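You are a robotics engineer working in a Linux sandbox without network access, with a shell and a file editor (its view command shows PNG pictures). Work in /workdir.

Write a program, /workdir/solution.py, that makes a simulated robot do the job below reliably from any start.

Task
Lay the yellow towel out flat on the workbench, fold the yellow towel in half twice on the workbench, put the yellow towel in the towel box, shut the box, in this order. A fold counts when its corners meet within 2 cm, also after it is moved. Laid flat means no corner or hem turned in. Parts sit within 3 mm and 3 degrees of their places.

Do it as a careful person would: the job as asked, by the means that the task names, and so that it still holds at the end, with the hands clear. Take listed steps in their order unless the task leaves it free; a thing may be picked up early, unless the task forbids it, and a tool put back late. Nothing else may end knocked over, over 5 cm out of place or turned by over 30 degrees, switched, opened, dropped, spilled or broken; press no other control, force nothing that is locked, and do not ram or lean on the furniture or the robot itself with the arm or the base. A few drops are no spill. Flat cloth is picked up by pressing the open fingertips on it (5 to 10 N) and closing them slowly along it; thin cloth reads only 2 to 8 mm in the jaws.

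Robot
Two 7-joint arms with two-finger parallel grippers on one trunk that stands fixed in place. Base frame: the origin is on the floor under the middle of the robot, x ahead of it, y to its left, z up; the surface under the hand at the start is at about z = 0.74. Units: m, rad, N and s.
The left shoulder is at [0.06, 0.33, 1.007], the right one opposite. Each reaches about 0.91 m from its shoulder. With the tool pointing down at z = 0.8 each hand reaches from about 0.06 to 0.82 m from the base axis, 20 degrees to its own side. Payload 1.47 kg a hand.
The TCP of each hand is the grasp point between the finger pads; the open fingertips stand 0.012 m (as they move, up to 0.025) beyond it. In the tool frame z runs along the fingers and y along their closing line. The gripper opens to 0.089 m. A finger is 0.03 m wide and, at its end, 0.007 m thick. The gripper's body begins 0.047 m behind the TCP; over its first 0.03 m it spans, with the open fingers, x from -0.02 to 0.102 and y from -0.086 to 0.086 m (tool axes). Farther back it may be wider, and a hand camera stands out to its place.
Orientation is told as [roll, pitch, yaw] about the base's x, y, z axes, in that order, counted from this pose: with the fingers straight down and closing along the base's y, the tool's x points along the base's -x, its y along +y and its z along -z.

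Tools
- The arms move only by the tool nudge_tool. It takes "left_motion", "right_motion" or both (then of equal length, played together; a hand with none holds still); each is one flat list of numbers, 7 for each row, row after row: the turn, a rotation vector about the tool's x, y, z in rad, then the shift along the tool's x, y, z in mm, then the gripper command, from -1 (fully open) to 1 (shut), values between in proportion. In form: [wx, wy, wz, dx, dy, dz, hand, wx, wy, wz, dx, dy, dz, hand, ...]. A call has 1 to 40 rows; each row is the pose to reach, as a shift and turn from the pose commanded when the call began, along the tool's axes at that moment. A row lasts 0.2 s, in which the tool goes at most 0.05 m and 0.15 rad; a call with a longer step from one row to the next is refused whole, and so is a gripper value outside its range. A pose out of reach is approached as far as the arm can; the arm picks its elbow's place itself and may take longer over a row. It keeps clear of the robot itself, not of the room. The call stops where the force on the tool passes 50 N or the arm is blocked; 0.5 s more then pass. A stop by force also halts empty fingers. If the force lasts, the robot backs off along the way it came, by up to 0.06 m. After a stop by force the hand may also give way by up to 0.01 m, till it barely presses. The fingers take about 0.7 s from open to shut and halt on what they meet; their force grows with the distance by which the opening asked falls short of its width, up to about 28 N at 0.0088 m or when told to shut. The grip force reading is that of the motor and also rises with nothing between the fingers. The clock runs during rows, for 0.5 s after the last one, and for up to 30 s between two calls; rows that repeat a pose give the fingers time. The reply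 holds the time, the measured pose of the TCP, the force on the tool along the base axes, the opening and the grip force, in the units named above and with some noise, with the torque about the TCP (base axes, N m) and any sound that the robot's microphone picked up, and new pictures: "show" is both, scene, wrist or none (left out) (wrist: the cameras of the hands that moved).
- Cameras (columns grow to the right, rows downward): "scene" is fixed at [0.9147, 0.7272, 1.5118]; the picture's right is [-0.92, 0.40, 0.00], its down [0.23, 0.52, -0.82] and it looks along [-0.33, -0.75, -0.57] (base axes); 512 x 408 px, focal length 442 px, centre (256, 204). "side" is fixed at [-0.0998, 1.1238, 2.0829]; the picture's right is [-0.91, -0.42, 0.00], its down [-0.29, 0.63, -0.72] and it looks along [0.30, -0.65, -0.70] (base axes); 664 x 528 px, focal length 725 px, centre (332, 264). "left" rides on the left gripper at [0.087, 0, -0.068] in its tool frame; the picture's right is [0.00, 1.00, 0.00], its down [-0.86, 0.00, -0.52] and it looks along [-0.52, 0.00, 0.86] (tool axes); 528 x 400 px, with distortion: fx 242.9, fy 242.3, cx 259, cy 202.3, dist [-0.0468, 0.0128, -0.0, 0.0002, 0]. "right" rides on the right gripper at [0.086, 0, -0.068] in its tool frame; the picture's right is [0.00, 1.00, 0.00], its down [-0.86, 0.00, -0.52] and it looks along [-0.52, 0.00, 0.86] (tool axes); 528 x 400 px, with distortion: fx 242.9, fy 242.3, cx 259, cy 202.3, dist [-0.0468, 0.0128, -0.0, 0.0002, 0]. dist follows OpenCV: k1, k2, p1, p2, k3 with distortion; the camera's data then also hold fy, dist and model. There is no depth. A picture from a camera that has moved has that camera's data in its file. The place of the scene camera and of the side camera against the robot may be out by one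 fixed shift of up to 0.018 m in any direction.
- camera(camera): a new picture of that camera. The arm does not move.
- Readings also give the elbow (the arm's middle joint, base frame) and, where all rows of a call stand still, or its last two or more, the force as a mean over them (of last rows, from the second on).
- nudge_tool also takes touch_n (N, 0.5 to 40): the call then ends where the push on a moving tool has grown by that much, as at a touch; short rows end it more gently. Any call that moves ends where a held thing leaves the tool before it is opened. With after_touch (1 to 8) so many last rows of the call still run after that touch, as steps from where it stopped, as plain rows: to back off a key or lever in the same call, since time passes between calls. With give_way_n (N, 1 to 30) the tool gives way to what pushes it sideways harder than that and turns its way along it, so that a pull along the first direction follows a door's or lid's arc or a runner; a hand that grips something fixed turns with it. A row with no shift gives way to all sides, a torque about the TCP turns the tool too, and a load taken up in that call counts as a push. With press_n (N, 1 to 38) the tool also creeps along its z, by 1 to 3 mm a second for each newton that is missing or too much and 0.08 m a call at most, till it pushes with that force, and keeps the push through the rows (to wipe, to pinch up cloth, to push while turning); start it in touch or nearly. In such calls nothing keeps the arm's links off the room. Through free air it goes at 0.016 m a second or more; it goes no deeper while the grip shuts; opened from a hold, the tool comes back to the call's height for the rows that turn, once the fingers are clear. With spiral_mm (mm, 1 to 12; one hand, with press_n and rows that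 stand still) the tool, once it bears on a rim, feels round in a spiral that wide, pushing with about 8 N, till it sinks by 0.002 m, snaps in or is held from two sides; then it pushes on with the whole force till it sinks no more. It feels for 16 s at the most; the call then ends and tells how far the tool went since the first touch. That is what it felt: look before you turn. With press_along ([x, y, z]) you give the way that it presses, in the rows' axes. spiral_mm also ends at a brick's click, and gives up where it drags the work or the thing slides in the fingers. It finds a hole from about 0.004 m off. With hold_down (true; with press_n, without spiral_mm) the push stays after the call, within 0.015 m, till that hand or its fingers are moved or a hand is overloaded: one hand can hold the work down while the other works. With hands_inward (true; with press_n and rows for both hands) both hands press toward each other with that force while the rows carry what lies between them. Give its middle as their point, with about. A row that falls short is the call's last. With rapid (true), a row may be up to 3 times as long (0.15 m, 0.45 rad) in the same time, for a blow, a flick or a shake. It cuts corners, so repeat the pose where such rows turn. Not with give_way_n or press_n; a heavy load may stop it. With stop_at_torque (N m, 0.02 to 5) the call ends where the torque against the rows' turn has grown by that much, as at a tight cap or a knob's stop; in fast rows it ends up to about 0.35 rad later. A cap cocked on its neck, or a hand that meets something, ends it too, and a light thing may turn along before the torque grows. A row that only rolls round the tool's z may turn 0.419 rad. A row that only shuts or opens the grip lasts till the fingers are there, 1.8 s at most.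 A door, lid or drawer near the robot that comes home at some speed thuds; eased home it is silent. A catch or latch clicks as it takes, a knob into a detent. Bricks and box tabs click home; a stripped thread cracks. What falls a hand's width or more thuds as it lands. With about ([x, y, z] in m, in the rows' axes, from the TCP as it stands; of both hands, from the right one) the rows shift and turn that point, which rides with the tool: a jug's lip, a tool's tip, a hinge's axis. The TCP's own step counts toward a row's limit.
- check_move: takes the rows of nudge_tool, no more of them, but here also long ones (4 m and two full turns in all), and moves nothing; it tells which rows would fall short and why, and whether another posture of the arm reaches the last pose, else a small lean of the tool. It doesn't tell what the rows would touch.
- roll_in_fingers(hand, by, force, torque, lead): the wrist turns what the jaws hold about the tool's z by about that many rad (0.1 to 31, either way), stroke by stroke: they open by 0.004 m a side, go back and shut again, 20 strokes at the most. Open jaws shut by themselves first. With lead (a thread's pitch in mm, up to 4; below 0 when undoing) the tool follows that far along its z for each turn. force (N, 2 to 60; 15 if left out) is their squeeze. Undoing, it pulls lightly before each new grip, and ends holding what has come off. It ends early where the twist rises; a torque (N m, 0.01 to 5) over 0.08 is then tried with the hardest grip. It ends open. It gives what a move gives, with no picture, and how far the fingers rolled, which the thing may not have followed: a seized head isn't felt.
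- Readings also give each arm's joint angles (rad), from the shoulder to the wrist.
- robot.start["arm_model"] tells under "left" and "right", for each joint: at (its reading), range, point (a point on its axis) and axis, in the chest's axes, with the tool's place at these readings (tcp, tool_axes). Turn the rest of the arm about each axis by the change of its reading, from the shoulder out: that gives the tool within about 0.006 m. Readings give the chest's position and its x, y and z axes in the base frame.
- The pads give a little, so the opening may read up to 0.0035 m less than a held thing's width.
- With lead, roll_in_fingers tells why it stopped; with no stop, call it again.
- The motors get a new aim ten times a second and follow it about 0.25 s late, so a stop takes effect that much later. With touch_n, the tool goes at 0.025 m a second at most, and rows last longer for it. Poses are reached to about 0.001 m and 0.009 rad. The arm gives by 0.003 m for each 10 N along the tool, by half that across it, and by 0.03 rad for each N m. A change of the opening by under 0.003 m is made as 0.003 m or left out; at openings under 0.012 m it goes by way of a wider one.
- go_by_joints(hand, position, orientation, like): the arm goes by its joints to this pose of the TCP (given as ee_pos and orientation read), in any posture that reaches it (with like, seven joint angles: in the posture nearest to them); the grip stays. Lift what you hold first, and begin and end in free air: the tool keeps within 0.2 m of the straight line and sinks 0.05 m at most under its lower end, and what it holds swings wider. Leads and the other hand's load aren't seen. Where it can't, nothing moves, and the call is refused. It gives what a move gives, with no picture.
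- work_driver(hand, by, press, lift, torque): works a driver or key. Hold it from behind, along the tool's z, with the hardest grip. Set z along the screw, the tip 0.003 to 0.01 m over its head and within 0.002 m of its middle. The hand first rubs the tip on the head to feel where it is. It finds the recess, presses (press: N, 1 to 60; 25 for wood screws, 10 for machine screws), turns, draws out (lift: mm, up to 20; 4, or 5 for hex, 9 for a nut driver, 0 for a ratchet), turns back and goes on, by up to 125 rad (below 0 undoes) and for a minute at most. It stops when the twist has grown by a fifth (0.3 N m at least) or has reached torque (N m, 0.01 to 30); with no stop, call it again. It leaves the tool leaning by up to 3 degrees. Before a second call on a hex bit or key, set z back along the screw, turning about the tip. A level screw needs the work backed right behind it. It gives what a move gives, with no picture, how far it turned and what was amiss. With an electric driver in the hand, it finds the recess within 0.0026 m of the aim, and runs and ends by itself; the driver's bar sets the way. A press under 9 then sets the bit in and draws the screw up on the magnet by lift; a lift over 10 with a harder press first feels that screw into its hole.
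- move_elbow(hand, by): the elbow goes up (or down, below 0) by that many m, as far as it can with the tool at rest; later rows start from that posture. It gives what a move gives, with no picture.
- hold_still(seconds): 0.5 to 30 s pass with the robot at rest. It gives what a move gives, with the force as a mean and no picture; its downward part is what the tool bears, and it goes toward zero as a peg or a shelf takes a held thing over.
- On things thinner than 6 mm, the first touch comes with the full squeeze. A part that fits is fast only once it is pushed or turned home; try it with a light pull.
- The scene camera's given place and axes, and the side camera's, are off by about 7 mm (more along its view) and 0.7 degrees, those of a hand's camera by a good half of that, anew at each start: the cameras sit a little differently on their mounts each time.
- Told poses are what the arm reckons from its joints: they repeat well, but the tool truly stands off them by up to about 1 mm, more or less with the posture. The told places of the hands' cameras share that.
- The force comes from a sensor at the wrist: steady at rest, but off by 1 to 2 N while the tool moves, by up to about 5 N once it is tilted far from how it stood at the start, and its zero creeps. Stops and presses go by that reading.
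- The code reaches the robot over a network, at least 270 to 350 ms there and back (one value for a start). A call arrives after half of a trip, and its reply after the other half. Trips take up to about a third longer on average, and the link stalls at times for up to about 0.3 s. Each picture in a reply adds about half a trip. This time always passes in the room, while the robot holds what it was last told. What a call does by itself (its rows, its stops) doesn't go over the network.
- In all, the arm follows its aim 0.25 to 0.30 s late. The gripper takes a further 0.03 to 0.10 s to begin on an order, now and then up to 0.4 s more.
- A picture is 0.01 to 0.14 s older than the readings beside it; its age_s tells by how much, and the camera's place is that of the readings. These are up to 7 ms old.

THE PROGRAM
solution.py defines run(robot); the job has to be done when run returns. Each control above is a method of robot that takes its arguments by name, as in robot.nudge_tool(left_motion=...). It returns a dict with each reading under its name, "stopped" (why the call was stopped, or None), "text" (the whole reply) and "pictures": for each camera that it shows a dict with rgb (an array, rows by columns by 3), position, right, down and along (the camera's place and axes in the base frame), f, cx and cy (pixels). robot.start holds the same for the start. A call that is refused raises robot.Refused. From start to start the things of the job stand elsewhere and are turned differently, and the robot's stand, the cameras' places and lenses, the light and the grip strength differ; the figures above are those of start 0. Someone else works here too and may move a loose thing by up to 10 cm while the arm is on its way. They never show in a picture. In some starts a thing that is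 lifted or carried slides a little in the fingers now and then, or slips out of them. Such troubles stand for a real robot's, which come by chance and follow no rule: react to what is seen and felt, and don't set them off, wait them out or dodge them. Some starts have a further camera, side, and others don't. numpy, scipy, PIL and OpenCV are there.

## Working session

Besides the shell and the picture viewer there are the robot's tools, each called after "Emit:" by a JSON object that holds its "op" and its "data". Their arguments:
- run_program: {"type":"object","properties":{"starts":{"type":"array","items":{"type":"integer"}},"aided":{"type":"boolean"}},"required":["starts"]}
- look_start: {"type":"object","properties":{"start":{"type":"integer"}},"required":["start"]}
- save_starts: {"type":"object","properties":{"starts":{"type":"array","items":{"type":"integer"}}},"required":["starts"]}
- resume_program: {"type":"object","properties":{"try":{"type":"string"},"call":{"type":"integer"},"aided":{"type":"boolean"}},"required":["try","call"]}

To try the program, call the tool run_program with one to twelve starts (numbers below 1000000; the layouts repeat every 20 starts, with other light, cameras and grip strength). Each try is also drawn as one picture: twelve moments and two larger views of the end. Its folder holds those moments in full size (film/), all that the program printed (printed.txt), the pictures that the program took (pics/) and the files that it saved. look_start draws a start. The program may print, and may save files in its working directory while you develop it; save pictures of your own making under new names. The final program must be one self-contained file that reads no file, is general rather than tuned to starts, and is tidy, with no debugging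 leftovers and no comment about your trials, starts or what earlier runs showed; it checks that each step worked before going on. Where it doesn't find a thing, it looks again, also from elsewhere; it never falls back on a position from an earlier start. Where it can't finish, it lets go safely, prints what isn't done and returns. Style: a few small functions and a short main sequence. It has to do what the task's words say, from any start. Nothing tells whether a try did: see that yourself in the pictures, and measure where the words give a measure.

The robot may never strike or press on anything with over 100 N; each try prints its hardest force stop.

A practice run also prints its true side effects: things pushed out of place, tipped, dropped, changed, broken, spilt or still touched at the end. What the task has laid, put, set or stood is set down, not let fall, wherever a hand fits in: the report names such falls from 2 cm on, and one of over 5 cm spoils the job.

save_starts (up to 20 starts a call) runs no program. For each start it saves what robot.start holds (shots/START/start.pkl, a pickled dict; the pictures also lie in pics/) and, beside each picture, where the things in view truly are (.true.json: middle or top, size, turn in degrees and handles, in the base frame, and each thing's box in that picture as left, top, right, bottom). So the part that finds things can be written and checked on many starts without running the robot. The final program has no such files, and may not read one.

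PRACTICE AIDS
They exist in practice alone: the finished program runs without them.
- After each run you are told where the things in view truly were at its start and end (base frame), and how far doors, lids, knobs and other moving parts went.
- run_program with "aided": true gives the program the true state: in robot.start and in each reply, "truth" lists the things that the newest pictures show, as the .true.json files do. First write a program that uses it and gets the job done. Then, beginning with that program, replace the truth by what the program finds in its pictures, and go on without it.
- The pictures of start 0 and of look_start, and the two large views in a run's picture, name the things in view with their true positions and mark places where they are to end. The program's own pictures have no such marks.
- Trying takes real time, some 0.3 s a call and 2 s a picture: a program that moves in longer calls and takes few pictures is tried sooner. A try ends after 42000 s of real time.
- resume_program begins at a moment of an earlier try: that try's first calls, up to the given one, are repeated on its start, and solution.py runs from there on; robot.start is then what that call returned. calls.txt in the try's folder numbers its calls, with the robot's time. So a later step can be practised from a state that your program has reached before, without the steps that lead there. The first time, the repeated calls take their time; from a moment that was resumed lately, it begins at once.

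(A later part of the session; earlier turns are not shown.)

```bash
cd /workdir && cat src/a_rig.py src/b_see.py
```

```text
"""Spreads a crumpled towel, folds it twice, lays it in its box and puts the lid on."""
from collections import namedtuple
from itertools import combinations

import cv2
import numpy as np
from scipy.ndimage import gaussian_filter1d, minimum_filter1d
from scipy.optimize import least_squares
from scipy.spatial.transform import Rotation

# ---------------------------------------------------------------- the robot

HANDS = ("left", "right")
SIDE = {"left": 1.0, "right": -1.0}
SHOULDER = {h: np.array([0.06, 0.33 * SIDE[h], 1.007]) for h in HANDS}
FINGERS_DOWN = np.diag([-1.0, 1.0, -1.0])
UP = np.array([0.0, 0.0, 1.0])
WIDE = 0.089          # full opening of the jaws
FINGER = 0.007        # thickness of a fingertip
BENCH = 0.74
EASY_POSTURE = [0.0, 0.0, 0.0, 1.8, 0.0, 1.4, 0.0]
CLEAR = 0.88          # an empty hand passes over everything at this height


class Trouble(Exception):
    """A step did not go as planned."""


class OutOfReach(Trouble):
    """An arm could not follow its way."""


def vec(*values):
    return np.array(values, float)


def unit(v):
    return v / np.linalg.norm(v)


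def heading(v):
    return np.arctan2(v[1], v[0])


def along(angle):
    return vec(np.cos(angle), np.sin(angle))


def wrapped(angle, period=2 * np.pi):
    return (angle + period / 2) % period - period / 2


def tip_length(gap):
    """How far the fingertips stand beyond the TCP at this opening."""
    return 0.012 + 0.055 * (np.sqrt(1 - ((gap / 2 - 0.009) / 0.055) ** 2) - 0.764)


def pose(xy, z, yaw, gap, lean=(0.0, 0.0)):
    """A hand pose; lean is the level direction the fingers point in, times the angle."""
    return vec(xy[0], xy[1], z, yaw, lean[0], lean[1], gap)


def changed(old, xy=None, z=None, yaw=None, gap=None, lean=None, rise=0.0):
    return pose(old[:2] if xy is None else xy, (old[2] if z is None else z) + rise,
                old[3] if yaw is None else yaw, old[6] if gap is None else gap,
                old[4:6] if lean is None else lean)


def axes_of(p):
    turn = Rotation.from_rotvec([p[5], -p[4], 0]) * Rotation.from_rotvec([0, 0, p[3]])
    return turn.as_matrix() @ FINGERS_DOWN


def overreach(hand, p):
    """By how much the wrist would be too far from the shoulder."""
    z = axes_of(p)[:, 2]
    d = SHOULDER[hand] - p[:3] + 0.247 * z
    return np.hypot(d @ z, np.linalg.norm(d - (d @ z) * z) - 0.076) - 0.632


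def within_reach(hand, p):
    """The pose, leaning away from the shoulder as far as its reach needs."""
    p, out = p.copy(), unit(p[:2] - SHOULDER[hand][:2])
    for _ in range(120):
        if overreach(hand, p) <= 0:
            break
        p[4:6] += 0.01 * out
    return p


def closing_yaw(direction):
    """A yaw with which the jaws close along a direction."""
    return heading(direction) - np.pi / 2


def half_turns(hand, *stations):
    """The half turns to add to the yaws of (xy, yaw) stations to keep the wrist in mid-range."""
    turns = [yaw - heading(xy[:2] - SHOULDER[hand][:2]) for xy, yaw in stations]
    return np.pi * np.round(SIDE[hand] - (max(turns) + min(turns)) / (2 * np.pi))


def other(hand):
    return HANDS[hand == "left"]


class Rig:
    """Moves the hands through way points given in the base frame."""

    def __init__(self, robot):
        self.robot, self.reply = robot, robot.start
        self.aim, self.sent, self.mount = {}, {}, {h: np.zeros(6) for h in HANDS}
        self.aside = {"left": 0.62, "right": -0.43}
        for hand in HANDS:
            self.take_reading(hand, 0.0 if self.reply[hand + "_gripper_force"] > 2 else self.gap(hand))

    def call(self, control, **arguments):
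        try:
            self.reply = getattr(self.robot, control)(**arguments)
        except self.robot.Refused as refusal:
            raise Trouble(str(refusal))

    def gap(self, hand):
        return self.reply[hand + "_grip_width"]

    def force(self, hand):
        return np.array(self.reply[hand + "_ft_force"])

    def measured(self, hand):
        turn = Rotation.from_euler("xyz", self.reply[hand + "_orientation"])
        return np.array(self.reply[hand + "_ee_pos"]), turn.as_matrix() @ FINGERS_DOWN

    def take_reading(self, hand, gap):
        position, axes = self.sent[hand] = self.measured(hand)
        level = axes[:2, 2]
        lean = level * np.arctan2(np.linalg.norm(level), -axes[2, 2]) / max(np.linalg.norm(level), 1e-9)
        x = Rotation.from_rotvec([-lean[1], lean[0], 0]).apply(axes[:, 0])
        near = self.aim[hand][3] if hand in self.aim else 2.2 * SIDE[hand]
        self.aim[hand] = pose(position, position[2], near + wrapped(heading(-x) - near), gap, lean)

    def rows(self, hand, poses):
        origin, axes = self.sent[hand]
        flat = []
        for p in poses:
            flat += [*Rotation.from_matrix(axes.T @ axes_of(p)).as_rotvec(),
                     *(1000 * axes.T @ (p[:3] - origin)), np.clip(1 - 2 * p[6] / WIDE, -1, 1)]
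        return [float(v) for v in flat]

    def play(self, paths, **options):
        """Runs one row for each pose; tells whether a touch that was asked for ended it."""
        for start in range(0, len(next(iter(paths.values()))), 40):
            part = {h: path[start:start + 40] for h, path in paths.items()}
            real = {h: [within_reach(h, p) for p in path] for h, path in part.items()}
            self.call("nudge_tool", **{h + "_motion": self.rows(h, real[h]) for h in part}, **options)
            stopped, short = self.reply["stopped"], "out of reach" in self.reply["text"]
            for hand in part:
                end, reached = real[hand][-1], self.measured(hand)[0]
                in_the_air = end[2] > BENCH + 0.04
                self.aim[hand], self.sent[hand] = part[hand][-1], (reached if in_the_air else end[:3], axes_of(end))
                if stopped or short or "press_n" in options or np.linalg.norm(reached - end[:3]) > (0.0055 if in_the_air else 0.014):
                    self.take_reading(hand, end[6])
            if stopped and "as was asked" in stopped:
                return True
            if stopped and "left the tool" in stopped and all(path[0][6] > 0.03 for path in part.values()):
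                return self.move({h: path[-1:] for h, path in paths.items()}, 0.08, **options)
            if stopped or short:
                raise Trouble(stopped) if stopped else OutOfReach("a pose is out of reach")
        return False

    def move(self, ways, speed=0.22, rest=0, **options):
        """Takes each hand through its list of poses; the hands pass their way points together."""
        paths = {h: [self.aim[h]] for h in ways}
        for k in range(max(map(len, ways.values()))):
            legs = {h: (paths[h][-1], way[min(k, len(way) - 1)]) for h, way in ways.items()}
            steps = max(self.steps(h, a, b, speed) for h, (a, b) in legs.items())
            if any(np.abs(b - a).max() > 1e-5 for a, b in legs.values()):
                for hand, (a, b) in legs.items():
                    paths[hand] += list(np.linspace(a, b, steps + 1)[1:])
        return self.play({h: path[1:] + path[-1:] * rest for h, path in paths.items()}, **options)

    @staticmethod
    def steps(hand, a, b, speed):
        steps = max(1, int(np.ceil(np.linalg.norm((b - a)[:3]) / (0.2 * speed))), int(np.ceil(abs(b[3] - a[3]) / 0.13)))
        while True:
            turns = Rotation.from_matrix([axes_of(within_reach(hand, p)) for p in np.linspace(a, b, steps + 1)])
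            if (turns[:-1].inv() * turns[1:]).magnitude().max() < 0.135:
                return steps
            steps += 1 + steps // 8

    def parked(self, hand):
        return pose((0.38, self.aside[hand]), 1.02, SIDE[hand] * np.pi, WIDE)

    def travel(self, goals):
        """Takes empty hands over the things on the bench to their goals; a hand without one parks."""
        goals = {h: goals.get(h, self.parked(h)) for h in HANDS}
        goals = {h: p for h, p in goals.items() if np.abs(p - self.aim[h]).max() > 1e-4}
        if not goals:
            return
        high = lambda p, z=CLEAR: changed(p, z=max(p[2], z))
        try:
            for hand in filter(self.is_twisted, goals):
                self.move({hand: [high(self.aim[hand], CLEAR + 0.07)]}, rest=1)
                self.swing(hand, self.aim[hand])
            self.move({h: [high(self.aim[h]), high(p), p] for h, p in goals.items()})
        except OutOfReach:
            for hand in sorted(goals, key=lambda h: -SIDE[h] * (goals[h][1] - self.aim[h][1])):
                self.swing(hand, high(goals[hand], CLEAR + 0.07))
            self.move({h: [p] for h, p in goals.items()})

    def is_twisted(self, hand):
        """Whether the upper arm has drifted toward the end of a joint."""
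        return np.abs(self.reply[hand + "_joint angles"][:3]).max() > 1.5

    def swing(self, hand, goal):
        """Goes to a pose by the joints, in a posture far from their ends."""
        real = within_reach(hand, goal)
        angles = Rotation.from_matrix(axes_of(real) @ FINGERS_DOWN).as_euler("xyz")
        self.call("go_by_joints", hand=hand, position=real[:3].tolist(), orientation=angles.tolist(), like=EASY_POSTURE)
        self.aim[hand] = goal
        self.take_reading(hand, goal[6])

    def set_gap(self, hands, gap):
        self.play({h: [changed(self.aim[h], gap=gap)] for h in hands})

    def touch_down(self, hand, lowest, force=4):
        """Lowers the hand gently; tells whether it met something."""
        return self.move({hand: [changed(self.aim[hand], z=lowest)]}, speed=0.025, touch_n=force)

    def holds(self, hand):
        return self.aim[hand][6] == 0 and self.gap(hand) > 0.0015

    def look(self, hand):
        return View(self.robot.camera(camera=hand)["pictures"][hand], self.mount[hand])


# ---------------------------------------------------------------- pictures

BOX = vec(0.25, 0.19)         # outer size of the box and of its lid
RIM = BENCH + 0.055
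PLATE, PLUG = 0.004, 0.007    # thickness of the lid's plate and of the plug under it
LID_TOP = BENCH + PLUG + PLATE
KNOB = 0.03
TOWEL = vec(0.40, 0.277)
LAYER = 0.004
BLUR = 0.7                    # pixels by which an outline lies inside the true edge


class View:
    """A picture with its camera's geometry and the colours of the things in it."""

    def __init__(self, picture, mount=np.zeros(6)):
        self.told = np.array(picture["position"]), np.column_stack([picture[k] for k in ("right", "down", "along")])
        self.lens = np.array([[picture["f"], 0, picture["cx"]], [0, picture.get("fy", picture["f"]), picture["cy"]], [0, 0, 1.0]])
        self.dist = np.array(picture.get("dist", np.zeros(5)), float)
        self.remount(mount)
        rgb = cv2.GaussianBlur(np.asarray(picture["rgb"], np.float32), (0, 0), 0.7) + 1
        top, low = rgb.max(2), rgb.min(2)
        grey = (top - low < 0.25 * top) & (top > np.percentile(top, 35)) & (top < 250)
        rgb /= np.median(rgb[grey], 0) if grey.sum() > 500 else np.median(rgb)
        red, green, blue = cv2.resize(rgb, None, fx=2, fy=2, interpolation=cv2.INTER_LINEAR).transpose(2, 0, 1)
        warmth, near = red - blue, np.ones((11, 11))
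        tinted = cv2.dilate(((warmth > 0.24 * red) & (warmth > 0.06)).astype(np.uint8), near) > 0
        warm = tinted & (warmth > np.minimum(0.33 * red, 0.5 * cv2.dilate(warmth, near)))
        reddish = red - green > 0.40 * warmth
        self.richness = warmth / red
        self.masks = {"towel": warm & ~reddish, "wood": warm & reddish,
                      "tray": (warmth < -0.25 * blue) & (blue > 0.3),
                      "pale": (np.abs(warmth) < 0.2 * red) & (red > 0.5),
                      "dark": (np.maximum(red, blue) < 0.33) & ~warm}

    def remount(self, mount):
        """Corrects the told place of the camera by a small turn and shift in its own axes."""
        position, axes = self.told
        self.position, self.axes = position + axes @ mount[3:], axes @ Rotation.from_rotvec(mount[:3]).as_matrix()

    def slopes(self, pixels):
        return cv2.undistortPoints(np.reshape(pixels, (-1, 1, 2)).astype(float), self.lens, self.dist)[:, 0]

    def on_plane(self, slopes, z):
        rays = np.column_stack([slopes, np.ones(len(slopes))]) @ self.axes.T
        return (self.position + rays * ((z - self.position[2]) / np.minimum(rays[:, 2:], -0.05)))[:, :2]

    def slopes_to(self, points):
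        local = (points - self.position) @ self.axes
        return local[:, :2] / np.maximum(local[:, 2:], 0.01)

    def shows(self, colour, xy, z):
        """For each point at height z, whether the picture has this colour there."""
        slopes = self.slopes_to(np.column_stack([xy, np.full(len(xy), z)])).clip(-1.6, 1.6)
        pixels = cv2.projectPoints(np.column_stack([slopes, np.ones(len(xy))]), np.zeros(3), np.zeros(3), self.lens, self.dist)[0]
        mask = np.pad(self.masks[colour], 1)
        column, row = np.clip(2 * pixels[:, 0] + 2, 0, vec(*mask.shape[::-1]) - 1).astype(int).T
        return mask[row, column]

    def patches(self, colour, z):
        """The patches of a colour that may lie on the bench, the largest first."""
        opened = lambda name, size: cv2.morphologyEx(self.masks[name].astype(np.uint8), cv2.MORPH_OPEN, np.ones((size, size)))
        hidden = cv2.dilate(opened("dark", 13), np.ones((11, 11)))
        hidden[:3], hidden[-3:], hidden[:, :3], hidden[:, -3:] = 1, 1, 1, 1
        found = []
        for contour in cv2.findContours(opened(colour, 3), cv2.RETR_EXTERNAL, cv2.CHAIN_APPROX_NONE)[0]:
            pixels = contour[:, 0]
            if len(pixels) < 80:
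                continue
            inside = cv2.drawContours(np.zeros_like(hidden), [contour], 0, 1, -1) > 0
            if colour != "towel" or np.percentile(self.richness[inside], 75) > 0.52:
                found.append(Patch(self, self.slopes(pixels / 2 - 0.25), hidden[pixels[:, 1], pixels[:, 0]] == 0, z))
        return sorted((p for p in found if 0.2 < p.middle[0] < 1.05 and abs(p.middle[1]) < 0.9), key=lambda p: -p.area)

    def knobs(self, z):
        """Where round, pale spots of the knob's size lie amid wood."""
        contours, family = cv2.findContours(self.masks["wood"].astype(np.uint8), cv2.RETR_CCOMP, cv2.CHAIN_APPROX_NONE)
        holes = [self.on_plane(self.slopes(c / 2 - 0.25), z) for k, c in enumerate(contours) if family[0, k, 3] >= 0 and len(c) > 40]
        circles = [(*cv2.minEnclosingCircle(h.astype(np.float32)), cv2.contourArea(h.astype(np.float32))) for h in holes]
        return [vec(*xy) for xy, radius, area in circles
                if 0.7 < 2 * radius / KNOB < 1.7 and area > 1.8 * radius ** 2 and self.shows("pale", np.array([xy]), z)[0]]


class Patch:
    """The outline of a patch of colour; where it is not clear, something hides its true edge."""

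    def __init__(self, view, slopes, clear, z):
        self.view, self.slopes, self.clear = view, slopes, clear
        self.bounds = slopes[clear & (beyond_hull(slopes, slopes) > -0.008)][::3]
        self.outline = view.on_plane(slopes, z)
        self.area = cv2.contourArea(self.outline.astype(np.float32))
        middle, size, angle = cv2.minAreaRect(self.outline.astype(np.float32))
        self.middle, self.size = vec(*middle), np.sort(size)[::-1]
        self.yaw = np.radians(angle) + (size[0] < size[1]) * np.pi / 2
        self.whole = clear.mean() > 0.98


def block_corners(place, size, heights):
    """The corners of an upright block at place = (x, y, yaw)."""
    length, width = along(place[2]) * size[0] / 2, along(place[2] + np.pi / 2) * size[1] / 2
    return np.array([[*(place[:2] + a * length + b * width), z] for z in heights for a, b in ((1, 1), (-1, 1), (-1, -1), (1, -1))])


def footprint(place, size=BOX):
    return block_corners(place, size, [0])[:, :2].astype(np.float32)


def box_in(view):
    """The wooden patch that is as large as the box and has no knob."""
    knobs = view.knobs(RIM)
    for patch in view.patches("wood", RIM):
        if 0.5 < patch.area / BOX.prod() < 1.6 and patch.size[0] < 0.34 and all(np.linalg.norm(k - patch.middle) > 0.08 for k in knobs):
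            return patch


Lid = namedtuple("Lid", "middle yaw whole")


def lid_in(view):
    """Of the rectangles around a knob, the one whose border best parts wood from the rest."""
    def wood_on(place, margin):
        corners = footprint(place, BOX + 2 * margin)
        return view.shows("wood", np.vstack(np.linspace(corners, np.roll(corners, 1, 0), 30)), LID_TOP).mean()

    places = [vec(*knob, yaw) for knob in view.knobs(LID_TOP + 0.017) for yaw in np.arange(-np.pi / 2, np.pi / 2, 0.02)]
    contrasts = [np.mean([wood_on(place, -margin) - wood_on(place, margin) for margin in (0.003, 0.006, 0.012)]) for place in places]
    if max(contrasts, default=0) > 0.35:
        place = places[np.argmax(contrasts)]
        return Lid(place[:2], place[2], True)


def beyond_hull(points, others):
    """How far each point lies outside the convex hull of others."""
    hull = others[cv2.convexHull(1000 * others.astype(np.float32), returnPoints=False)[:, 0]]
    edges = np.roll(hull, -1, 0) - hull
    normals = edges[:, ::-1] * (1, -1) / np.linalg.norm(edges, axis=1, keepdims=True)
    return (points @ normals.T - (hull * normals).sum(1)).max(1)


def outline_gaps(patch, corners):
    """How many pixels each point of the outline lies outside the picture of a block."""
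    return beyond_hull(patch.bounds, patch.view.slopes_to(corners)) * patch.view.lens[0, 0]


def softened(gaps, scale):
    return np.sign(gaps) * scale * np.sqrt(np.log1p((gaps / scale) ** 2))


def fit_block(patch, place, heights, slack=0.001):
    """Fits a block as large as the box: (x, y, yaw, rise, two slopes), and the share of the outline that agrees."""
    def gaps(q):
        corners = block_corners(q[:3], BOX, vec(*heights) + q[3])
        corners[:, 2] += (corners[:, :2] - q[:2]) @ q[4:]
        return outline_gaps(patch, corners) + BLUR

    q = vec(*place[:3], 0, 0, 0)
    for scale in (20, 4, 0.7):
        q = least_squares(lambda q: np.append(softened(gaps(q), scale), q[3:] / slack), q, x_scale=0.004).x
    return q, np.mean(np.abs(gaps(q)) < 2)


def fit_mount(patches, place):
    """The correction of a camera's told place with which its views of the box agree, and the box's place."""
    def errors(q, scale):
        for patch in patches:
            patch.view.remount(q[:6])
        corners = block_corners(q[6:9], BOX, (BENCH, RIM))
        gaps = np.concatenate([outline_gaps(patch, corners) + q[9] for patch in patches])
        return np.concatenate([softened(gaps, scale), q[:3] / 0.0017, q[3:6] / 0.001])

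    q = vec(*np.zeros(6), *place, BLUR)
    for scale in (4, 0.7):
        fit = least_squares(errors, q, args=(scale,), x_scale=[0.004] * 9 + [1])
        q = fit.x
    return q[:6], q[6:9], np.mean(np.abs(fit.fun) < 1)


Corner = namedtuple("Corner", "tip inward opening blunt flaw")


def ring_of(outline, step=0.002):
    """The outline as evenly spaced points, counter-clockwise."""
    points = gaussian_filter1d(outline, 1.5, axis=0, mode="wrap")
    if cv2.contourArea(points.astype(np.float32), oriented=True) < 0:
        points = points[::-1]
    points = np.vstack([points, points[:1]])
    way = np.append(0, np.linalg.norm(np.diff(points, axis=0), axis=1).cumsum())
    return np.column_stack([np.interp(np.arange(0, way[-1], step), way, points[:, k]) for k in (0, 1)])


def line_through(points):
    """A point on the best line, its direction from the first point to the last, and the points' scatter."""
    middle = points.mean(0)
    _, spread, axes = np.linalg.svd(points - middle)
    return middle, axes[0] * np.sign(axes[0] @ (points[-1] - points[0])), spread[1] / np.sqrt(len(points))


def meeting_of(a, u, b, v):
    return a + u * np.linalg.lstsq(np.column_stack([u, -v]), b - a, rcond=None)[0][0]


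def corners_of(outline):
    """The tips of an outline; the flaw tells how unlike a crisp, square cloth corner each one is."""
    ring = ring_of(outline)
    angle = (heading((np.roll(ring, 13, 0) - ring).T) - heading((np.roll(ring, -13, 0) - ring).T)) % (2 * np.pi)
    corners = []
    for i in np.flatnonzero((angle == minimum_filter1d(angle, 17, mode="wrap")) & (angle < 2.45)):
        (a, u, rough_u), (b, v, rough_v) = (line_through(ring.take(i + way * np.arange(4, 24), 0, mode="wrap")) for way in (1, -1))
        opening = (heading(v) - heading(u)) % (2 * np.pi)
        inward = unit(ring.take(i + np.arange(-20, 21), 0, mode="wrap").mean(0) - ring[i])
        near = ring.take(i + np.arange(-6, 7), 0, mode="wrap")
        tip = near[np.argmin(near @ inward)]
        blunt = np.linalg.norm(meeting_of(a, u, b, v) - tip)
        flaw = min(blunt / 0.007, 2) + min((rough_u + rough_v) / 0.002, 1.5) + abs(opening - np.pi / 2) / (0.3 if opening > np.pi / 2 else 0.8)
        corners.append(Corner(tip - 0.002 * inward, inward, opening, blunt, flaw))
    return corners


def rectangle_of(patch):
    """Where the hems of a rectangle that lies across the bench meet: near left, near right, far right, far left."""
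    left = along(wrapped(patch.yaw - np.pi / 2, np.pi) + np.pi / 2)
    frame = np.array([(left[1], -left[0]), left])
    ring = (ring_of(patch.outline) - patch.middle) @ frame.T
    corners = []
    for signs in ((-1, 1), (-1, -1), (1, -1), (1, 1)):
        inset = patch.size[::-1] / 2 - ring * signs
        hems = [ring[(inset[:, k] < np.minimum(0.035, inset[:, 1 - k] - 0.012)) & (abs(inset[:, 1 - k] - 0.065) < 0.04)] for k in (0, 1)]
        if min(map(len, hems)) < 15:
            raise Trouble("the towel is not a rectangle")
        (a, u, _), (b, v, _) = map(line_through, hems)
        corners.append(meeting_of(a, u, b, v))
    return patch.middle + np.array(corners) @ frame
```

```bash
cd /workdir && cat src/e_fold.py src/g_main.py
```

```text
# ---------------------------------------------------------------- folding

PRESSED = 0.0025      # thickness of a layer under a finger that pins it
P = dict(sink=0.005, extra1=0.008, extra2=0.004, left_in=0.007, right_in=0.012, over1=0.002, over2=-0.002, hem2=0.045, hem=0.045, grip=0.067)


def finger_at(xy, height, yaw, gap, side, tilt=0.0):
    """The pose that puts the tip of the finger on one side at a height over the bench, leaning to that side."""
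    p = pose((0, 0), 0, yaw, gap, side * tilt)
    p[:3] = vec(*xy, BENCH + height) - vec(*(side * np.cos(tilt)), np.sin(tilt)) * gap / 2 - axes_of(p)[:, 2] * tip_length(gap)
    return p


def yaw_near(yaw, closing):
    return yaw + wrapped(closing_yaw(closing) - yaw, np.pi)


def bulge_at(patch, point, outward):
    """How far the outline stands beyond a point, within a finger's width."""
    out, aside = ((ring_of(patch.outline) - point) @ np.array([outward, (-outward[1], outward[0])]).T).T
    return out[abs(aside) < 0.018].max(initial=-0.01)


def scooping(edge, inward, yaw, depth, layers):
    """The poses in which the inner finger pins the layers while the outer one gathers them from the bench."""
    height = layers * PRESSED
    return [finger_at(edge + depth * inward, height - P['sink'], yaw, gap, inward, np.arcsin((height - 0.0018) / (gap + FINGER)))
            for gap in np.linspace(depth + 0.006, 0.011 + 0.0037 * layers, 8)]


def scoop(rig, ways):
    """Takes hold of an edge; returns the poses of the hands, set upright."""
    rig.travel({h: changed(way[0], rise=0.024) for h, way in ways.items()})
    rig.move({h: way[:1] for h, way in ways.items()}, speed=0.03, rest=1)
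    rig.play({h: way[1:] + [changed(way[-1], gap=0)] for h, way in ways.items()})
    if not all(map(rig.holds, ways)):
        raise Trouble("the fingers found no cloth")
    return {h: changed(rig.aim[h], lean=(0, 0)) for h in ways}


def stroking(edge, outward, yaw, length, height):
    """The poses in which shut fingers stroke a turned-up edge outward and pat it down."""
    course = ((-1, length + 0.005), (-1, 0.022), (-0.6, 0.018), (-0.25, 0.008), (-0.2, 0), (-0.2, 0.03))
    return [finger_at(edge + (share * length - 0.011) * outward, height + rise, yaw, 0.004, -outward) for share, rise in course]


def lay_down(rig, ends, way, depth, height):
    """Pins the held cloth with the trailing finger, lets its gathered edge unroll to each hand's (edge, yaw) and smooths it."""
    def at(hand, shift, rise, gap):
        edge, yaw = ends[hand]
        return finger_at(edge + (shift - depth) * way, height + rise, yaw, gap, -way)

    wide = min(depth + 0.012, 0.066)
    carry(rig, {h: [at(h, -0.002, 0, 0)] for h in ends}, 0.04)
    rig.play({h: [at(h, -0.006, -0.15 * height, gap) for gap in np.linspace(rig.gap(h) + 0.004, wide, 6)] for h in ends})
    rig.move({h: [at(h, -0.008, depth + 0.005, wide)] for h in ends}, speed=0.08)
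    rig.move({h: stroking(edge, way, yaw, depth + 0.008, height) for h, (edge, yaw) in ends.items()}, speed=0.07)


def turn_over(rig, patch, jobs, way, depth, layers):
    """Scoops up an edge and takes it in a low arc onto the opposite one; a hand's job is (point, its place, yaw)."""
    ways, ends, height = {}, {}, 2 * layers * LAYER
    for hand, (point, place, yaw) in jobs.items():
        bulge, yaw = bulge_at(patch, point, -way), yaw_near(yaw, way)
        ways[hand] = scooping(point - bulge * way, way, yaw, depth + P[f'extra{layers}'], layers)
        ends[hand] = place + (bulge - 0.006) * way, yaw
    starts = scoop(rig, ways)
    stops = {h: finger_at(edge - (depth + 0.002) * way, height + 0.012, yaw, 0, -way) for h, (edge, yaw) in ends.items()}
    apex = 0.04 + 0.015 * layers
    arc = ((0.06, 0.03), (0.3, apex), (0.75, 0.8 * apex), (0.97, 0.015), (1, 0))
    carry(rig, {h: [changed(starts[h] + share * (stops[h] - starts[h]), rise=rise) for share, rise in arc] for h in jobs}, 0.15)
    lay_down(rig, ends, way, depth, height)


def check_folded(rig, near, size, layers):
    """The folded towel, if it has the size it should have."""
    patch = find_towel(rig, near, "right", layers)
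    if (patch.size > size + 0.03).any() or (patch.size < size - 0.02).any() or patch.area < 0.8 * patch.size.prod():
        raise Trouble("the layers of the fold do not meet")
    return patch


def smooth_corners(rig, patch):
    """Strokes down the two corners by which the towel was laid."""
    quad = rectangle_of(patch)
    ways = {}
    for hand, corner, beside, beyond in (("left", *quad[[0, 1, 3]]), ("right", *quad[[1, 0, 2]])):
        outward = unit(unit(corner - beside) + unit(corner - beyond))
        ways[hand] = stroking(corner - 0.006 * outward, outward, yaw_near(SIDE[hand] * 0.75 * np.pi, outward), 0.045, LAYER)
    rig.travel({h: way[0] for h, way in ways.items()})
    rig.move(ways, speed=0.07)
    patch = find_towel(rig, patch.middle, "right")
    if not is_flat(patch):
        raise Trouble("the towel no longer lies flat")
    return patch


def fold_lengthwise(rig, patch):
    """Both hands turn the near hem over onto the far one."""
    near_left, near_right, far_right, far_left = rectangle_of(patch)
    across = unit(near_left + far_left - near_right - far_right)
    ahead = vec(across[1], -across[0])
    lead = P['over1'] * ahead
    jobs = {"left": (near_left - 0.021 * across, far_left - (0.021 + P['left_in']) * across + lead, np.pi / 2),
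            "right": (near_right + 0.021 * across, far_right + (0.021 + P['right_in']) * across + lead, -np.pi / 2)}
    turn_over(rig, patch, jobs, ahead, 0.034, 1)
    return check_folded(rig, patch.middle + ahead * TOWEL[1] / 4, TOWEL * (1, 0.5), 2)


def fold_across(rig, patch):
    """The right hand turns the right end of the folded strip over onto its left end; returns where the packet lies."""
    right, left = rectangle_of(patch)[2:]
    across = unit(left - right)
    from_hem = P['hem2'] * vec(-across[1], across[0])
    turn_over(rig, patch, {"right": (right + from_hem, left + from_hem + P['over2'] * across, -np.pi)}, across, 0.046, 2)
    return patch.middle + across * TOWEL[0] / 4


# ---------------------------------------------------------------- into the box

FLOOR = 0.005         # height of the box's floor over the bench
PACKET_GRIP = 0.067   # the lowest of four layers is only caught by a scoop this deep


def packet_scooping(patch):
    """The poses that scoop up the open end of the packet, and the direction in which that end points."""
    right, left = rectangle_of(patch)[2:]
    across = unit(left - right)
    point = left + P['hem'] * vec(-across[1], across[0])
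    return scooping(point + bulge_at(patch, point, across) * across, -across, yaw_near(-np.pi, across), P['grip'], 4), across


def draw_near(rig, patch):
    """Presses on the packet and slides it toward the right arm."""
    start, shift = patch.middle - (0, 0.015), vec(0, -0.1)
    rig.travel({"right": pose(start, BENCH + 0.045 + tip_length(0.07), -np.pi, 0.07)})
    rig.touch_down("right", BENCH + 0.008 + tip_length(0.07), 3)
    rig.move({"right": [changed(rig.aim["right"], xy=start + shift)]}, speed=0.06, rest=1)
    return check_folded(rig, patch.middle + shift, TOWEL / 2, 4)


def stow(rig, site, patch):
    """Carries the packet by its open end, which keeps the corners together, and draws it over the rim into the box."""
    if max(overreach("right", p) for p in packet_scooping(patch)[0]) > 0:
        patch = draw_near(rig, patch)
    way, across = packet_scooping(patch)
    held = scoop(rig, {"right": way})["right"]
    carry(rig, {"right": [changed(held, xy=held[:2] - shift * across, z=z) for shift, z in ((0.02, 0.82), (0.1, 0.92), (0.1, 0.98))]}, 0.15)
    ahead, yaw = along(site.box[2]), site.box[2] - 1.5 * np.pi
    middle = site.box[:2] + (0.068 - P['hem']) * along(yaw + np.pi)
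    course = [finger_at(middle + x * ahead, FLOOR + height, yaw, 0, -ahead)
              for x, height in ((-0.15, 0.22), (-0.14, 0.17), (-0.1, 0.11), (-0.05, 0.075), (0.01, 0.045), (0.028, 0.028))]
    carry(rig, {"right": course[:1]}, 0.18, rest=2)
    carry(rig, {"right": course[1:]}, 0.1)
    lay_down(rig, {"right": (middle + 0.097 * ahead, yaw)}, ahead, PACKET_GRIP, FLOOR + 4 * LAYER)


def outer_corner(rig, box, rough):
    """Where the outermost edges of the packet in the box meet, seen from right above."""
    yaw, frame = box[2] - 1.5 * np.pi, np.array([along(box[2]), along(box[2] - np.pi / 2)])
    rig.travel({"right": pose(rough - 0.09 * frame[1], 0.94, yaw, WIDE)})
    patches = rig.look("right").patches("towel", BENCH + FLOOR + 2 * LAYER)
    points = np.vstack([ring_of(p.outline) - rough for p in patches] + [[1, 1]]) @ frame.T
    points = points[(abs(points) < 0.04).all(1)]
    if not len(points):
        raise Trouble("the corners of the packet are not seen")
    return rough + points.max(0) @ frame


def thickness_at(rig, xy, outward, floor):
    """Feels how high the cloth lies under the inner edge of the shut fingers."""
    at = lambda height: finger_at(xy + FINGER * outward, floor + height, yaw_near(-1.25 * np.pi, outward), 0.003, -outward, -0.2)
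    if np.linalg.norm(rig.aim["right"][:2] - xy) > 0.06:
        rig.travel({"right": at(0.04)})
    rig.move({"right": [changed(rig.aim["right"], z=at(0.04)[2]), at(0.04), at(0.028)]}, 0.1)
    rig.touch_down("right", at(0.002)[2], 3)
    return rig.measured("right")[0][2] - at(0)[2]


def is_stowed(rig, site):
    """Whether a packet of the right size lies within the box's walls, with all four layers reaching into its corner."""
    box = site.box = find_box(rig, site.box)
    patches = look_at(rig, "right", box[:2], 1.0, grip_yaw("right", box)).patches("towel", BENCH + 0.022)
    if not patches or beyond_hull(patches[0].outline, footprint(box, BOX - 0.01)).max() > 0.004 or abs(patches[0].size - TOWEL / 2).max() > 0.03:
        return False
    outward = along(box[2] - np.pi / 4)
    corner = outer_corner(rig, box, max(patches[0].outline, key=lambda xy: xy @ outward))
    return True


# ---------------------------------------------------------------- the job

def pack_towel(rig, site):
    make_room(rig, site)
    flat = smooth_corners(rig, lay_flat(rig, site))
    packet = fold_across(rig, fold_lengthwise(rig, flat))
    site.box = find_box(rig, site.box)
    stow(rig, site, check_folded(rig, packet, TOWEL / 2, 4))


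def do_job(rig, site):
    packed = False
    for _ in range(8):
        try:
            if packed:
                free_box(rig, site)
            else:
                pack_towel(rig, site)
            packed = is_stowed(rig, site)
            if packed:
                return shut_box(rig, site)
        except Trouble as trouble:
            recover(rig, site, trouble)
    raise Trouble("the box is not shut" if packed else "the towel does not lie folded in the box")


def run(robot):
    rig = Rig(robot)
    try:
        do_job(rig, Site(rig))
        print("The towel lies folded in the shut box.")
    except Trouble as trouble:
        print("Not done:", trouble)
    rig.travel({})
```

```bash
cd /workdir && cat src/c_find.py src/d_flat.py src/f_lid.py
```

```text
# ---------------------------------------------------------------- finding things

VANTAGES = [(0.50, -0.48), (0.50, -0.15), (0.50, 0.20), (0.62, 0.42), (0.66, -0.42), (0.66, -0.08)]


def nearer_hand(xy):
    return "left" if xy[1] > 0.0 else "right"


def look_at(rig, hand, xy, height=1.05, yaw=None):
    """A view from above in which the open fingers do not hide the place."""
    yaw = SIDE[hand] * np.pi if yaw is None else yaw
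    rig.travel({hand: pose(xy - 0.05 * along(yaw), height, yaw, WIDE)})
    return rig.look(hand)


def search(rig, name, pick, near, hand=None):
    """The whole outline of a thing: looks at a likely place first and then all over the bench."""
    for place in [near, *sorted(VANTAGES, key=lambda v: np.linalg.norm(v - near))]:
        for height in (1.05, 1.08, 1.14):
            patch = pick(look_at(rig, hand or nearer_hand(place), vec(*place), height))
            if patch is None:
                break
            if patch.whole or height > 1.1:
                return patch
            place = np.clip(patch.middle + (0, 0.03), (0.33, -0.62), (0.70, 0.45))
        hand = None
    raise Trouble(f"the {name} is nowhere to be seen")


def grip_yaw(hand, place):
    """The yaw with which the jaws close along the long side of the lid or the box."""
    middle = 0.75 * np.pi * SIDE[hand]
    return middle + wrapped(place[2] - np.pi / 2 - middle, np.pi)


def find_lid(rig, hand, place):
    """The lid's place (x, y, yaw), seen from right above it."""
    for _ in range(4):
        lid = lid_in(look_at(rig, hand, place[:2], LID_TOP + 0.26, grip_yaw(hand, place))) or search(rig, "lid", lid_in, place[:2])
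        moved, place = np.linalg.norm(lid.middle - place[:2]), vec(*lid.middle, lid.yaw)
        if moved < 0.03:
            return place
    raise Trouble("the lid is not clearly seen")


def find_box(rig, place):
    """The box's place (x, y, yaw), seen from right above it."""
    for _ in range(4):
        patch = box_in(look_at(rig, "right", place[:2], RIM + 0.26, grip_yaw("right", place))) or search(rig, "box", box_in, place[:2])
        seen, share = fit_block(patch, vec(*patch.middle, patch.yaw), (BENCH, RIM))
        moved, place = np.linalg.norm(seen[:2] - place[:2]), vec(*seen[:2], wrapped(seen[2], np.pi))
        if share > 0.85 and moved < 0.03 and patch.clear.mean() > 0.8:
            return place
    raise Trouble("the box is not clearly seen")


def find_towel(rig, near, hand=None, layers=1):
    def largest(view):
        return next((p for p in view.patches("towel", BENCH + layers * LAYER) if p.area > 0.004), None)

    return search(rig, "towel", largest, near, hand)


def calibrate(rig):
    """Finds the box, and from three sides of it how the right hand's camera truly sits."""
    box = vec(*VANTAGES[0], 0)
    for _ in range(3):
        box = find_box(rig, box)
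        stands = ((-0.5, (0.03, 0.02), 1.08), (-1.0, (0.02, -0.06), 1.0), (-1.5, (-0.04, 0.02), 1.08))
        patches = [box_in(look_at(rig, "right", box[:2] + shift, z, turn * np.pi)) for turn, shift, z in stands]
        if all(patches):
            mount, box, share = fit_mount(patches, box)
            if share > 0.85:
                rig.mount["right"] = mount
                return box
    raise Trouble("the views of the box do not agree")


def overlap(a, b):
    return min(len(a), len(b)) > 2 and cv2.intersectConvexConvex(a, b)[0] > 0


class Site:
    """Where the things stand, and the free strip of the bench between them."""

    def __init__(self, rig):
        self.box, self.lid = calibrate(rig), vec(0.42, 0.20, np.pi / 2)
        self.tray, self.near = np.zeros((0, 2), np.float32), 0.30
        rig.aside["right"] = min(self.box[1], rig.aside["right"])
        self.find_edge(look_at(rig, "right", self.box[:2] + (0, 0.3)))
        self.survey(rig)
        self.towel = self.tray.mean(0) if len(self.tray) else self.origin + (0.17, 0)

    def survey(self, rig):
        self.lid = find_lid(rig, "left", self.lid)
        self.tray = self.tray_in(look_at(rig, "left", self.lid[:2] + (0.22, 0)))

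    @staticmethod
    def tray_in(view):
        parts = [p.outline for p in view.patches("tray", BENCH + 0.02)]
        return cv2.convexHull(np.vstack(parts).astype(np.float32))[:, 0] if parts else np.zeros((0, 2), np.float32)

    @property
    def right(self):
        return footprint(self.box)[:, 1].max()

    @property
    def left(self):
        tray = self.tray[self.tray[:, 0] < self.near + 0.33]
        return min(footprint(self.lid)[:, 1].min(), tray[:, 1].min(initial=1))

    @property
    def middle(self):
        """The y of the middle of the spread towel, with more room beside the tall box."""
        return self.right + TOWEL[0] / 2 + np.clip(self.left - self.right - TOWEL[0] - 0.03, 0.05, 0.085)

    @property
    def origin(self):
        """The middle of the spread towel's near hem."""
        return vec(self.near, self.middle)

    def find_edge(self, view):
        """Sets how near to the robot the towel may lie on the bench."""
        xs = np.arange(0.44, 0.25, -0.005)
        ys = np.linspace(self.right + 0.08, self.right + 0.3, 9)
        bench = [np.mean(view.shows("pale", np.column_stack([np.full(9, x), ys]), BENCH)) > 0.5 for x in xs]
        self.near = max(0.30, xs[np.argmin(bench + [False]) - 1] + 0.03)

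    def is_free(self, view):
        """Whether a view shows nothing but the towel on the strip."""
        grid = self.origin + 0.01 * np.mgrid[0:28, -21:23].reshape(2, -1).T
        return sum(view.shows(colour, grid, BENCH + LAYER).sum() for colour in ("wood", "tray")) < 25

    def room_for(self, xy, closing, gap):
        """Whether fingers that stand on the bench there miss the box and the tray."""
        fingers = lambda beyond: footprint(vec(*xy, heading(closing)), (gap + 2 * beyond, 0.036))
        return not (overlap(fingers(0.025), footprint(self.box)) or overlap(fingers(0.012), self.tray))


# ---------------------------------------------------------------- laying the towel flat

def pinch(rig, spots, gap, highest=BENCH + 0.02):
    """Sets open fingertips on the cloth at each hand's (xy, yaw) and closes them along it."""
    rig.travel({h: pose(xy, highest + tip_length(gap), yaw, gap) for h, (xy, yaw) in spots.items()})
    for hand in spots:
        rig.touch_down(hand, BENCH + tip_length(gap) - 0.006)

    def closing(p):
        wiggle = 0.001 * along(p[3])
        return [changed(p, xy=p[:2] + wiggle * (k % 2), gap=gap * share, rise=tip_length(gap * share) - tip_length(gap) - 0.0025)
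                for k, share in enumerate((1, 1, 0.85, 0.7, 0.55, 0.4, 0))]

    rig.play({h: closing(rig.aim[h]) for h in spots})
    if not all(map(rig.holds, spots)):
        raise Trouble("the fingers found no cloth")


def carry(rig, ways, speed=0.22, **options):
    """Moves hands that hold the cloth, and checks that they still do."""
    touched = rig.move(ways, speed, **options)
    if not all(map(rig.holds, ways)):
        raise Trouble("the cloth slipped from the fingers")
    return touched


def trail(rig, site, hand, xy, yaw, gap, highest):
    """Hangs the towel from one point and draws it down onto the bench; returns where it let go."""
    start, end = site.origin + np.array({"left": ((0.36, 0.14), (0.03, 0.06)), "right": ((0.31, 0.17), (0.03, -0.14))}[hand])
    yaw += half_turns(hand, (xy, yaw), (start, yaw), (end, yaw))
    pinch(rig, {hand: (xy, yaw)}, gap, highest)
    level = changed(rig.aim[hand], lean=(0, 0))
    carry(rig, {hand: [changed(level, z=0.98), changed(level, xy=start, z=1.24)]}, rest=2)
    carry(rig, {hand: [changed(level, xy=start, z=0.79 + np.linalg.norm(end - start)), changed(level, xy=end, z=0.785)]})
    rig.set_gap([hand], 0.05)
    return end


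def both_at(x, middle, spacing, z, yaws):
    return {h: pose((x, middle + SIDE[h] * spacing / 2), z, yaws[h], 0) for h in HANDS}


def in_turn(stations):
    return {h: [station[h] for station in stations] for h in HANDS}


def spread(rig, site, left, right):
    """Lifts two corners, pulls the cloth taut between them and draws it down onto the bench."""
    spots, yaws = {}, {}
    for hand, corner, partner in (("left", left, right), ("right", right, left)):
        xy, yaw = corner_grip(site, hand, corner)
        inward = heading(partner.tip - corner.tip)
        across = inward + wrapped(yaw - inward, np.pi)
        turn = wrapped(-SIDE[hand] * 0.75 * np.pi - across)
        yaw += half_turns(hand, (xy, yaw), (vec(site.near, site.middle + SIDE[hand] * 0.17), yaw + turn))
        spots[hand], yaws[hand] = (xy, yaw), yaw + turn
    pinch(rig, spots, 0.048)
    spacing = min(np.linalg.norm(spots["left"][0] - spots["right"][0]) - 0.025, 0.38)
    up = {h: changed(rig.aim[h], lean=(0, 0), rise=0.06) for h in HANDS}
    carry(rig, in_turn([up, both_at(site.near + 0.22, site.middle, spacing, 1.06, yaws)]))
    carry(rig, in_turn([both_at(site.near + 0.22, site.middle, 0.40, 1.06, yaws)]), 0.025, touch_n=2)
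    spacing = min(rig.aim["left"][1] - rig.aim["right"][1] - 0.008, 0.38)
    way = ((0.38, 1.06), (0.28, 0.98), (0.13, 0.80), (0.03, 0.775))
    stations = [both_at(site.near + x, site.middle, spacing, z, yaws) for x, z in way]
    carry(rig, in_turn(stations[:1]), 0.15)
    carry(rig, in_turn(stations[1:]))
    rig.set_gap(HANDS, 0.05)


def square_corners(patch):
    """The outermost points of a rectangle that lies about square to the robot: near left, near right, far right, far left."""
    ring = ring_of(patch.outline)
    return np.array([ring[np.argmax(ring @ way)] for way in ((-1, 1), (-1, -1), (1, -1), (1, 1))])


def is_flat(patch):
    quad = square_corners(patch)
    sides = np.linalg.norm(quad - np.roll(quad, -1, 0), axis=1) / np.tile(TOWEL, 2)
    crisp = [c.tip for c in corners_of(patch.outline) if c.blunt < 0.009 and abs(c.opening - np.pi / 2) < 0.38]
    beside_wood = patch.view.shows("wood", patch.middle + 1.06 * (ring_of(patch.outline) - patch.middle), BENCH + LAYER).sum() > 10
    return (patch.area > 0.95 * TOWEL.prod() and sides.min() > 0.93 and sides.max() < 1.05 and not beside_wood
            and all(any(np.linalg.norm(q - tip) < 0.012 for tip in crisp) for q in quad))


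def corner_grip(site, hand, corner):
    """Where and with what yaw a hand can pinch a corner, if it can."""
    xy = corner.tip + 0.02 * corner.inward
    if np.linalg.norm(xy - SHOULDER[hand][:2]) < 0.755 and xy[0] > 0.26:
        for turn in (0, 0.4, -0.4, 0.8, -0.8, 1.2, -1.2):
            closing = along(heading(corner.inward) + turn)
            if site.room_for(xy, closing, 0.048):
                return xy, closing_yaw(closing)


def best_pair(site, patch):
    """The two tips that are most like the ends of a long hem, or else of a diagonal."""
    pairs = []
    for left, right in combinations(sorted(corners_of(patch.outline), key=lambda c: -c.tip[1]), 2):
        length = np.linalg.norm(left.tip - right.tip)
        if length > 0.32 and left.tip[1] - right.tip[1] > 0.2 and corner_grip(site, "left", left) and corner_grip(site, "right", right):
            pairs.append((left.flaw + right.flaw + 2.5 * (length > 1.08 * TOWEL[0]), left, right))
    return min(pairs, key=lambda pair: pair[0])[1:] if pairs else None


def thickest_point(patch):
    ring = ring_of(patch.outline, 0.005).astype(np.float32)
    grid = patch.middle + 0.01 * np.mgrid[-15:16, -15:16].reshape(2, -1).T
    return max(grid, key=lambda xy: cv2.pointPolygonTest(ring, tuple(map(float, xy)), True))


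def lay_flat(rig, site):
    """Opens the towel step by step, till it lies flat."""
    tangled, areas, released = True, [], site.origin
    patch = find_towel(rig, site.towel)
    for _ in range(20):
        if is_flat(patch):
            return patch
        tips = [c for c in corners_of(patch.outline) if corner_grip(site, "right", c)]
        pair = best_pair(site, patch)
        try:
            if tangled or not (tips or pair):
                xy = thickest_point(patch)
                released, areas = trail(rig, site, nearer_hand(xy), xy, np.pi / 2, 0.06, BENCH + 0.08), []
            elif pair:
                spread(rig, site, *pair)
            else:
                tip = max(tips, key=lambda c: np.linalg.norm(c.tip - released) - 0.015 * c.flaw)
                released = trail(rig, site, "right", *corner_grip(site, "right", tip), 0.048, BENCH + 0.03)
        except Trouble as trouble:
            recover(rig, site, trouble)
        site.towel = site.origin + (0.17, 0)
        patch = find_towel(rig, site.towel, "right")
        if not site.is_free(patch.view):
            site.box = find_box(rig, site.box)
            site.survey(rig)
            make_room(rig, site)
            patch = find_towel(rig, patch.middle)
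        areas.append(patch.area / TOWEL.prod())
        tangled = len(areas) > 4 and max(areas[-3:]) < min(0.8, max(areas[:-3]) + 0.05)
    raise Trouble("the towel does not come to lie flat")


def recover(rig, site, trouble):
    """Sets down on the free strip whatever is still held, and opens the hands."""
    print("Trying again:", trouble)
    for hand in HANDS:
        if holds_lid(rig, hand):
            now = rig.aim[hand]
            set_lid_down(rig, hand, changed(now, xy=(now[0], max(now[1], site.middle + 0.05)), rise=0.015, lean=(0, 0)))
    holding = [h for h in HANDS if rig.holds(h) and rig.aim[h][2] > 0.80]
    if len(holding) == 1:
        idle = other(holding[0])
        rig.move({idle: [changed(rig.aim[idle], gap=0.05, rise=0.05), rig.parked(idle)]})
    if holding:
        down = {h: changed(rig.aim[h], xy=site.origin + (0.06, SIDE[h] * 0.14), lean=(0, 0)) for h in holding}
        over = {h: changed(p, xy=p[:2] + (0.2, 0), z=max(p[2], 0.95)) for h, p in down.items()}
        rig.move({h: [over[h], changed(down[h], z=0.79)] for h in holding})
    shut = [h for h in HANDS if rig.aim[h][6] < 0.03]
    if shut:
        rig.set_gap(shut, 0.045)


# ---------------------------------------------------------------- the lid

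def holds_lid(rig, hand):
    return rig.aim[hand][6] == 0 and abs(rig.gap(hand) - KNOB) < 0.005


def take_lid(rig, hand, place, highest=LID_TOP):
    """Feels for the plate beside the knob and grips the knob; returns the hand's pose."""
    yaw = grip_yaw(hand, place)
    rig.travel({hand: pose(place, highest + tip_length(0.06) + 0.035, yaw, 0.06)})
    if not rig.touch_down(hand, LID_TOP + tip_length(0.06) - 0.005, 3) or rig.aim[hand][2] > highest + tip_length(0.06) + 0.008:
        raise Trouble("the fingers did not come down beside the knob")
    at = pose(place, rig.aim[hand][2] + 0.002 + tip_length(KNOB) - tip_length(0.06), yaw, 0.06)
    rig.play({hand: [at, at, changed(at, gap=0)]})
    if not holds_lid(rig, hand):
        raise Trouble("the fingers missed the knob")
    return rig.aim[hand]


def set_lid_down(rig, hand, over):
    carry(rig, {hand: [changed(rig.aim[hand], z=over[2]), over]}, 0.15)
    rig.touch_down(hand, BENCH + 0.03, 7)
    rig.set_gap([hand], 0.06)


def shift_lid(rig, site, goal):
    """The left hand sets the lid down elsewhere on the bench."""
    site.lid = find_lid(rig, "left", site.lid)
    at = take_lid(rig, "left", site.lid)
    set_lid_down(rig, "left", changed(at, xy=goal[:2], yaw=at[3] + wrapped(goal[2] - site.lid[2], np.pi), rise=0.04))
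    site.lid = find_lid(rig, "left", goal)


def free_box(rig, site):
    """Lays the lid back on the bench if it has fallen on the box or against it."""
    yaw = grip_yaw("right", site.box)
    knobs = look_at(rig, "right", site.box[:2] + (0, 0.13), 1.08, yaw).knobs(RIM)
    if knobs and np.linalg.norm(knobs[0] - site.box[:2]) < 0.28:
        knobs = look_at(rig, "right", knobs[0] + 0.11 * along(yaw), 1.08, yaw).knobs(RIM) or knobs
        at = take_lid(rig, "right", vec(*knobs[0], site.box[2]), RIM + 0.025)
        site.lid = vec(site.box[0] - 0.01, site.box[1] + 0.37, site.box[2])
        set_lid_down(rig, "right", changed(at, xy=site.lid[:2], z=RIM + 0.11))


def make_room(rig, site):
    """Moves the lid aside if the towel could not be spread between it and the box."""
    if footprint(site.lid)[:, 1].min() - site.right < TOWEL[0] + 0.10:
        goals = [vec(site.lid[0] - back, site.right + TOWEL[0] + 0.12 + BOX[0] / 2, np.pi / 2) for back in (0, 0.02, 0.04)]
        shift_lid(rig, site, min(goals, key=lambda goal: overlap(footprint(goal), site.tray)))


def lid_in_hand(rig, yaw, drop):
    """Centre, yaw, height and slopes of the held lid's top, which is expected by drop under the TCP."""
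    position = rig.measured("right")[0]
    top = position[2] - drop
    patch = max(rig.look("right").patches("wood", top), key=lambda p: len(p.slopes), default=None)
    if patch is not None and holds_lid(rig, "right"):
        seen, share = fit_block(patch, vec(*position[:2], yaw), (top - PLATE, top), 0.02)
        if share > 0.85 and np.linalg.norm(seen[:2] - position[:2]) < 0.02 and abs(seen[3]) < 0.02:
            return seen + vec(0, 0, 0, top, 0, 0)
    raise Trouble("the lid does not sit as it should")


def seat_lid(rig, box, see):
    """Lines the held lid up with the box, lowers it and eases it off any rim that it rides on."""
    beside = 0.02 * along(rig.aim["right"][3] + np.pi)
    for _ in range(3):
        lid, now = see(), rig.aim["right"]
        shift, turn = box[:2] + beside - lid[:2], wrapped(box[2] - lid[2], np.pi)
        now = changed(now, xy=rig.measured("right")[0][:2] + shift, yaw=now[3] + turn, lean=now[4:6] - lid[4:])
        if np.linalg.norm(shift) < 0.002 and max(abs(turn), *abs(lid[4:])) < 0.012:
            break
        carry(rig, {"right": [now]}, 0.08, rest=1)
    seated = changed(now, xy=now[:2] - beside, rise=RIM + PLATE - lid[3])
    for _ in range(4):
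        carry(rig, {"right": [changed(seated, rise=0.011)]}, 0.08, rest=1)
        rig.move({"right": [changed(seated, rise=-0.004)]}, speed=0.025, touch_n=4)
        rig.play({"right": [rig.aim["right"]] * 4}, press_n=4)
        lid = see()
        if lid[3] + np.abs(lid[4:]) @ BOX / 2 < RIM + PLATE + 0.0035:
            return
        seated[:2] -= 0.0015 * unit(lid[4:])
    raise Trouble("the lid does not sink into the box")


def shut_box(rig, site):
    """Takes the lid by its knob and seats it on the box."""
    if np.linalg.norm(site.lid[:2] - SHOULDER["right"][:2]) > 0.67:
        shift_lid(rig, site, vec(site.box[0] - 0.03, max(site.middle + 0.05, -0.1), np.pi / 2))
        site.box = find_box(rig, site.box)
    box, site.lid = site.box, find_lid(rig, "right", site.lid)
    at = take_lid(rig, "right", site.lid)
    drop = at[2] - LID_TOP
    bias = (lid_in_hand(rig, site.lid[2], drop) - vec(0, 0, 0, LID_TOP, 0, 0)) * vec(0, 0, 0, 1, 0, 0)
    over = pose(box[:2] + (0, 0.02), at[2] + RIM - BENCH + 0.025, grip_yaw("right", box), 0)
    turned = changed(over, xy=box[:2] + (0, 0.31), z=at[2] + 0.04)
    carry(rig, {"right": [changed(at, rise=0.04), turned, changed(over, xy=box[:2] + (0, 0.24))]}, 0.18)
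    carry(rig, {"right": [over]}, 0.15, rest=1)
    seat_lid(rig, box, lambda: lid_in_hand(rig, box[2], drop) - bias)
    rig.set_gap(["right"], 0.06)
```

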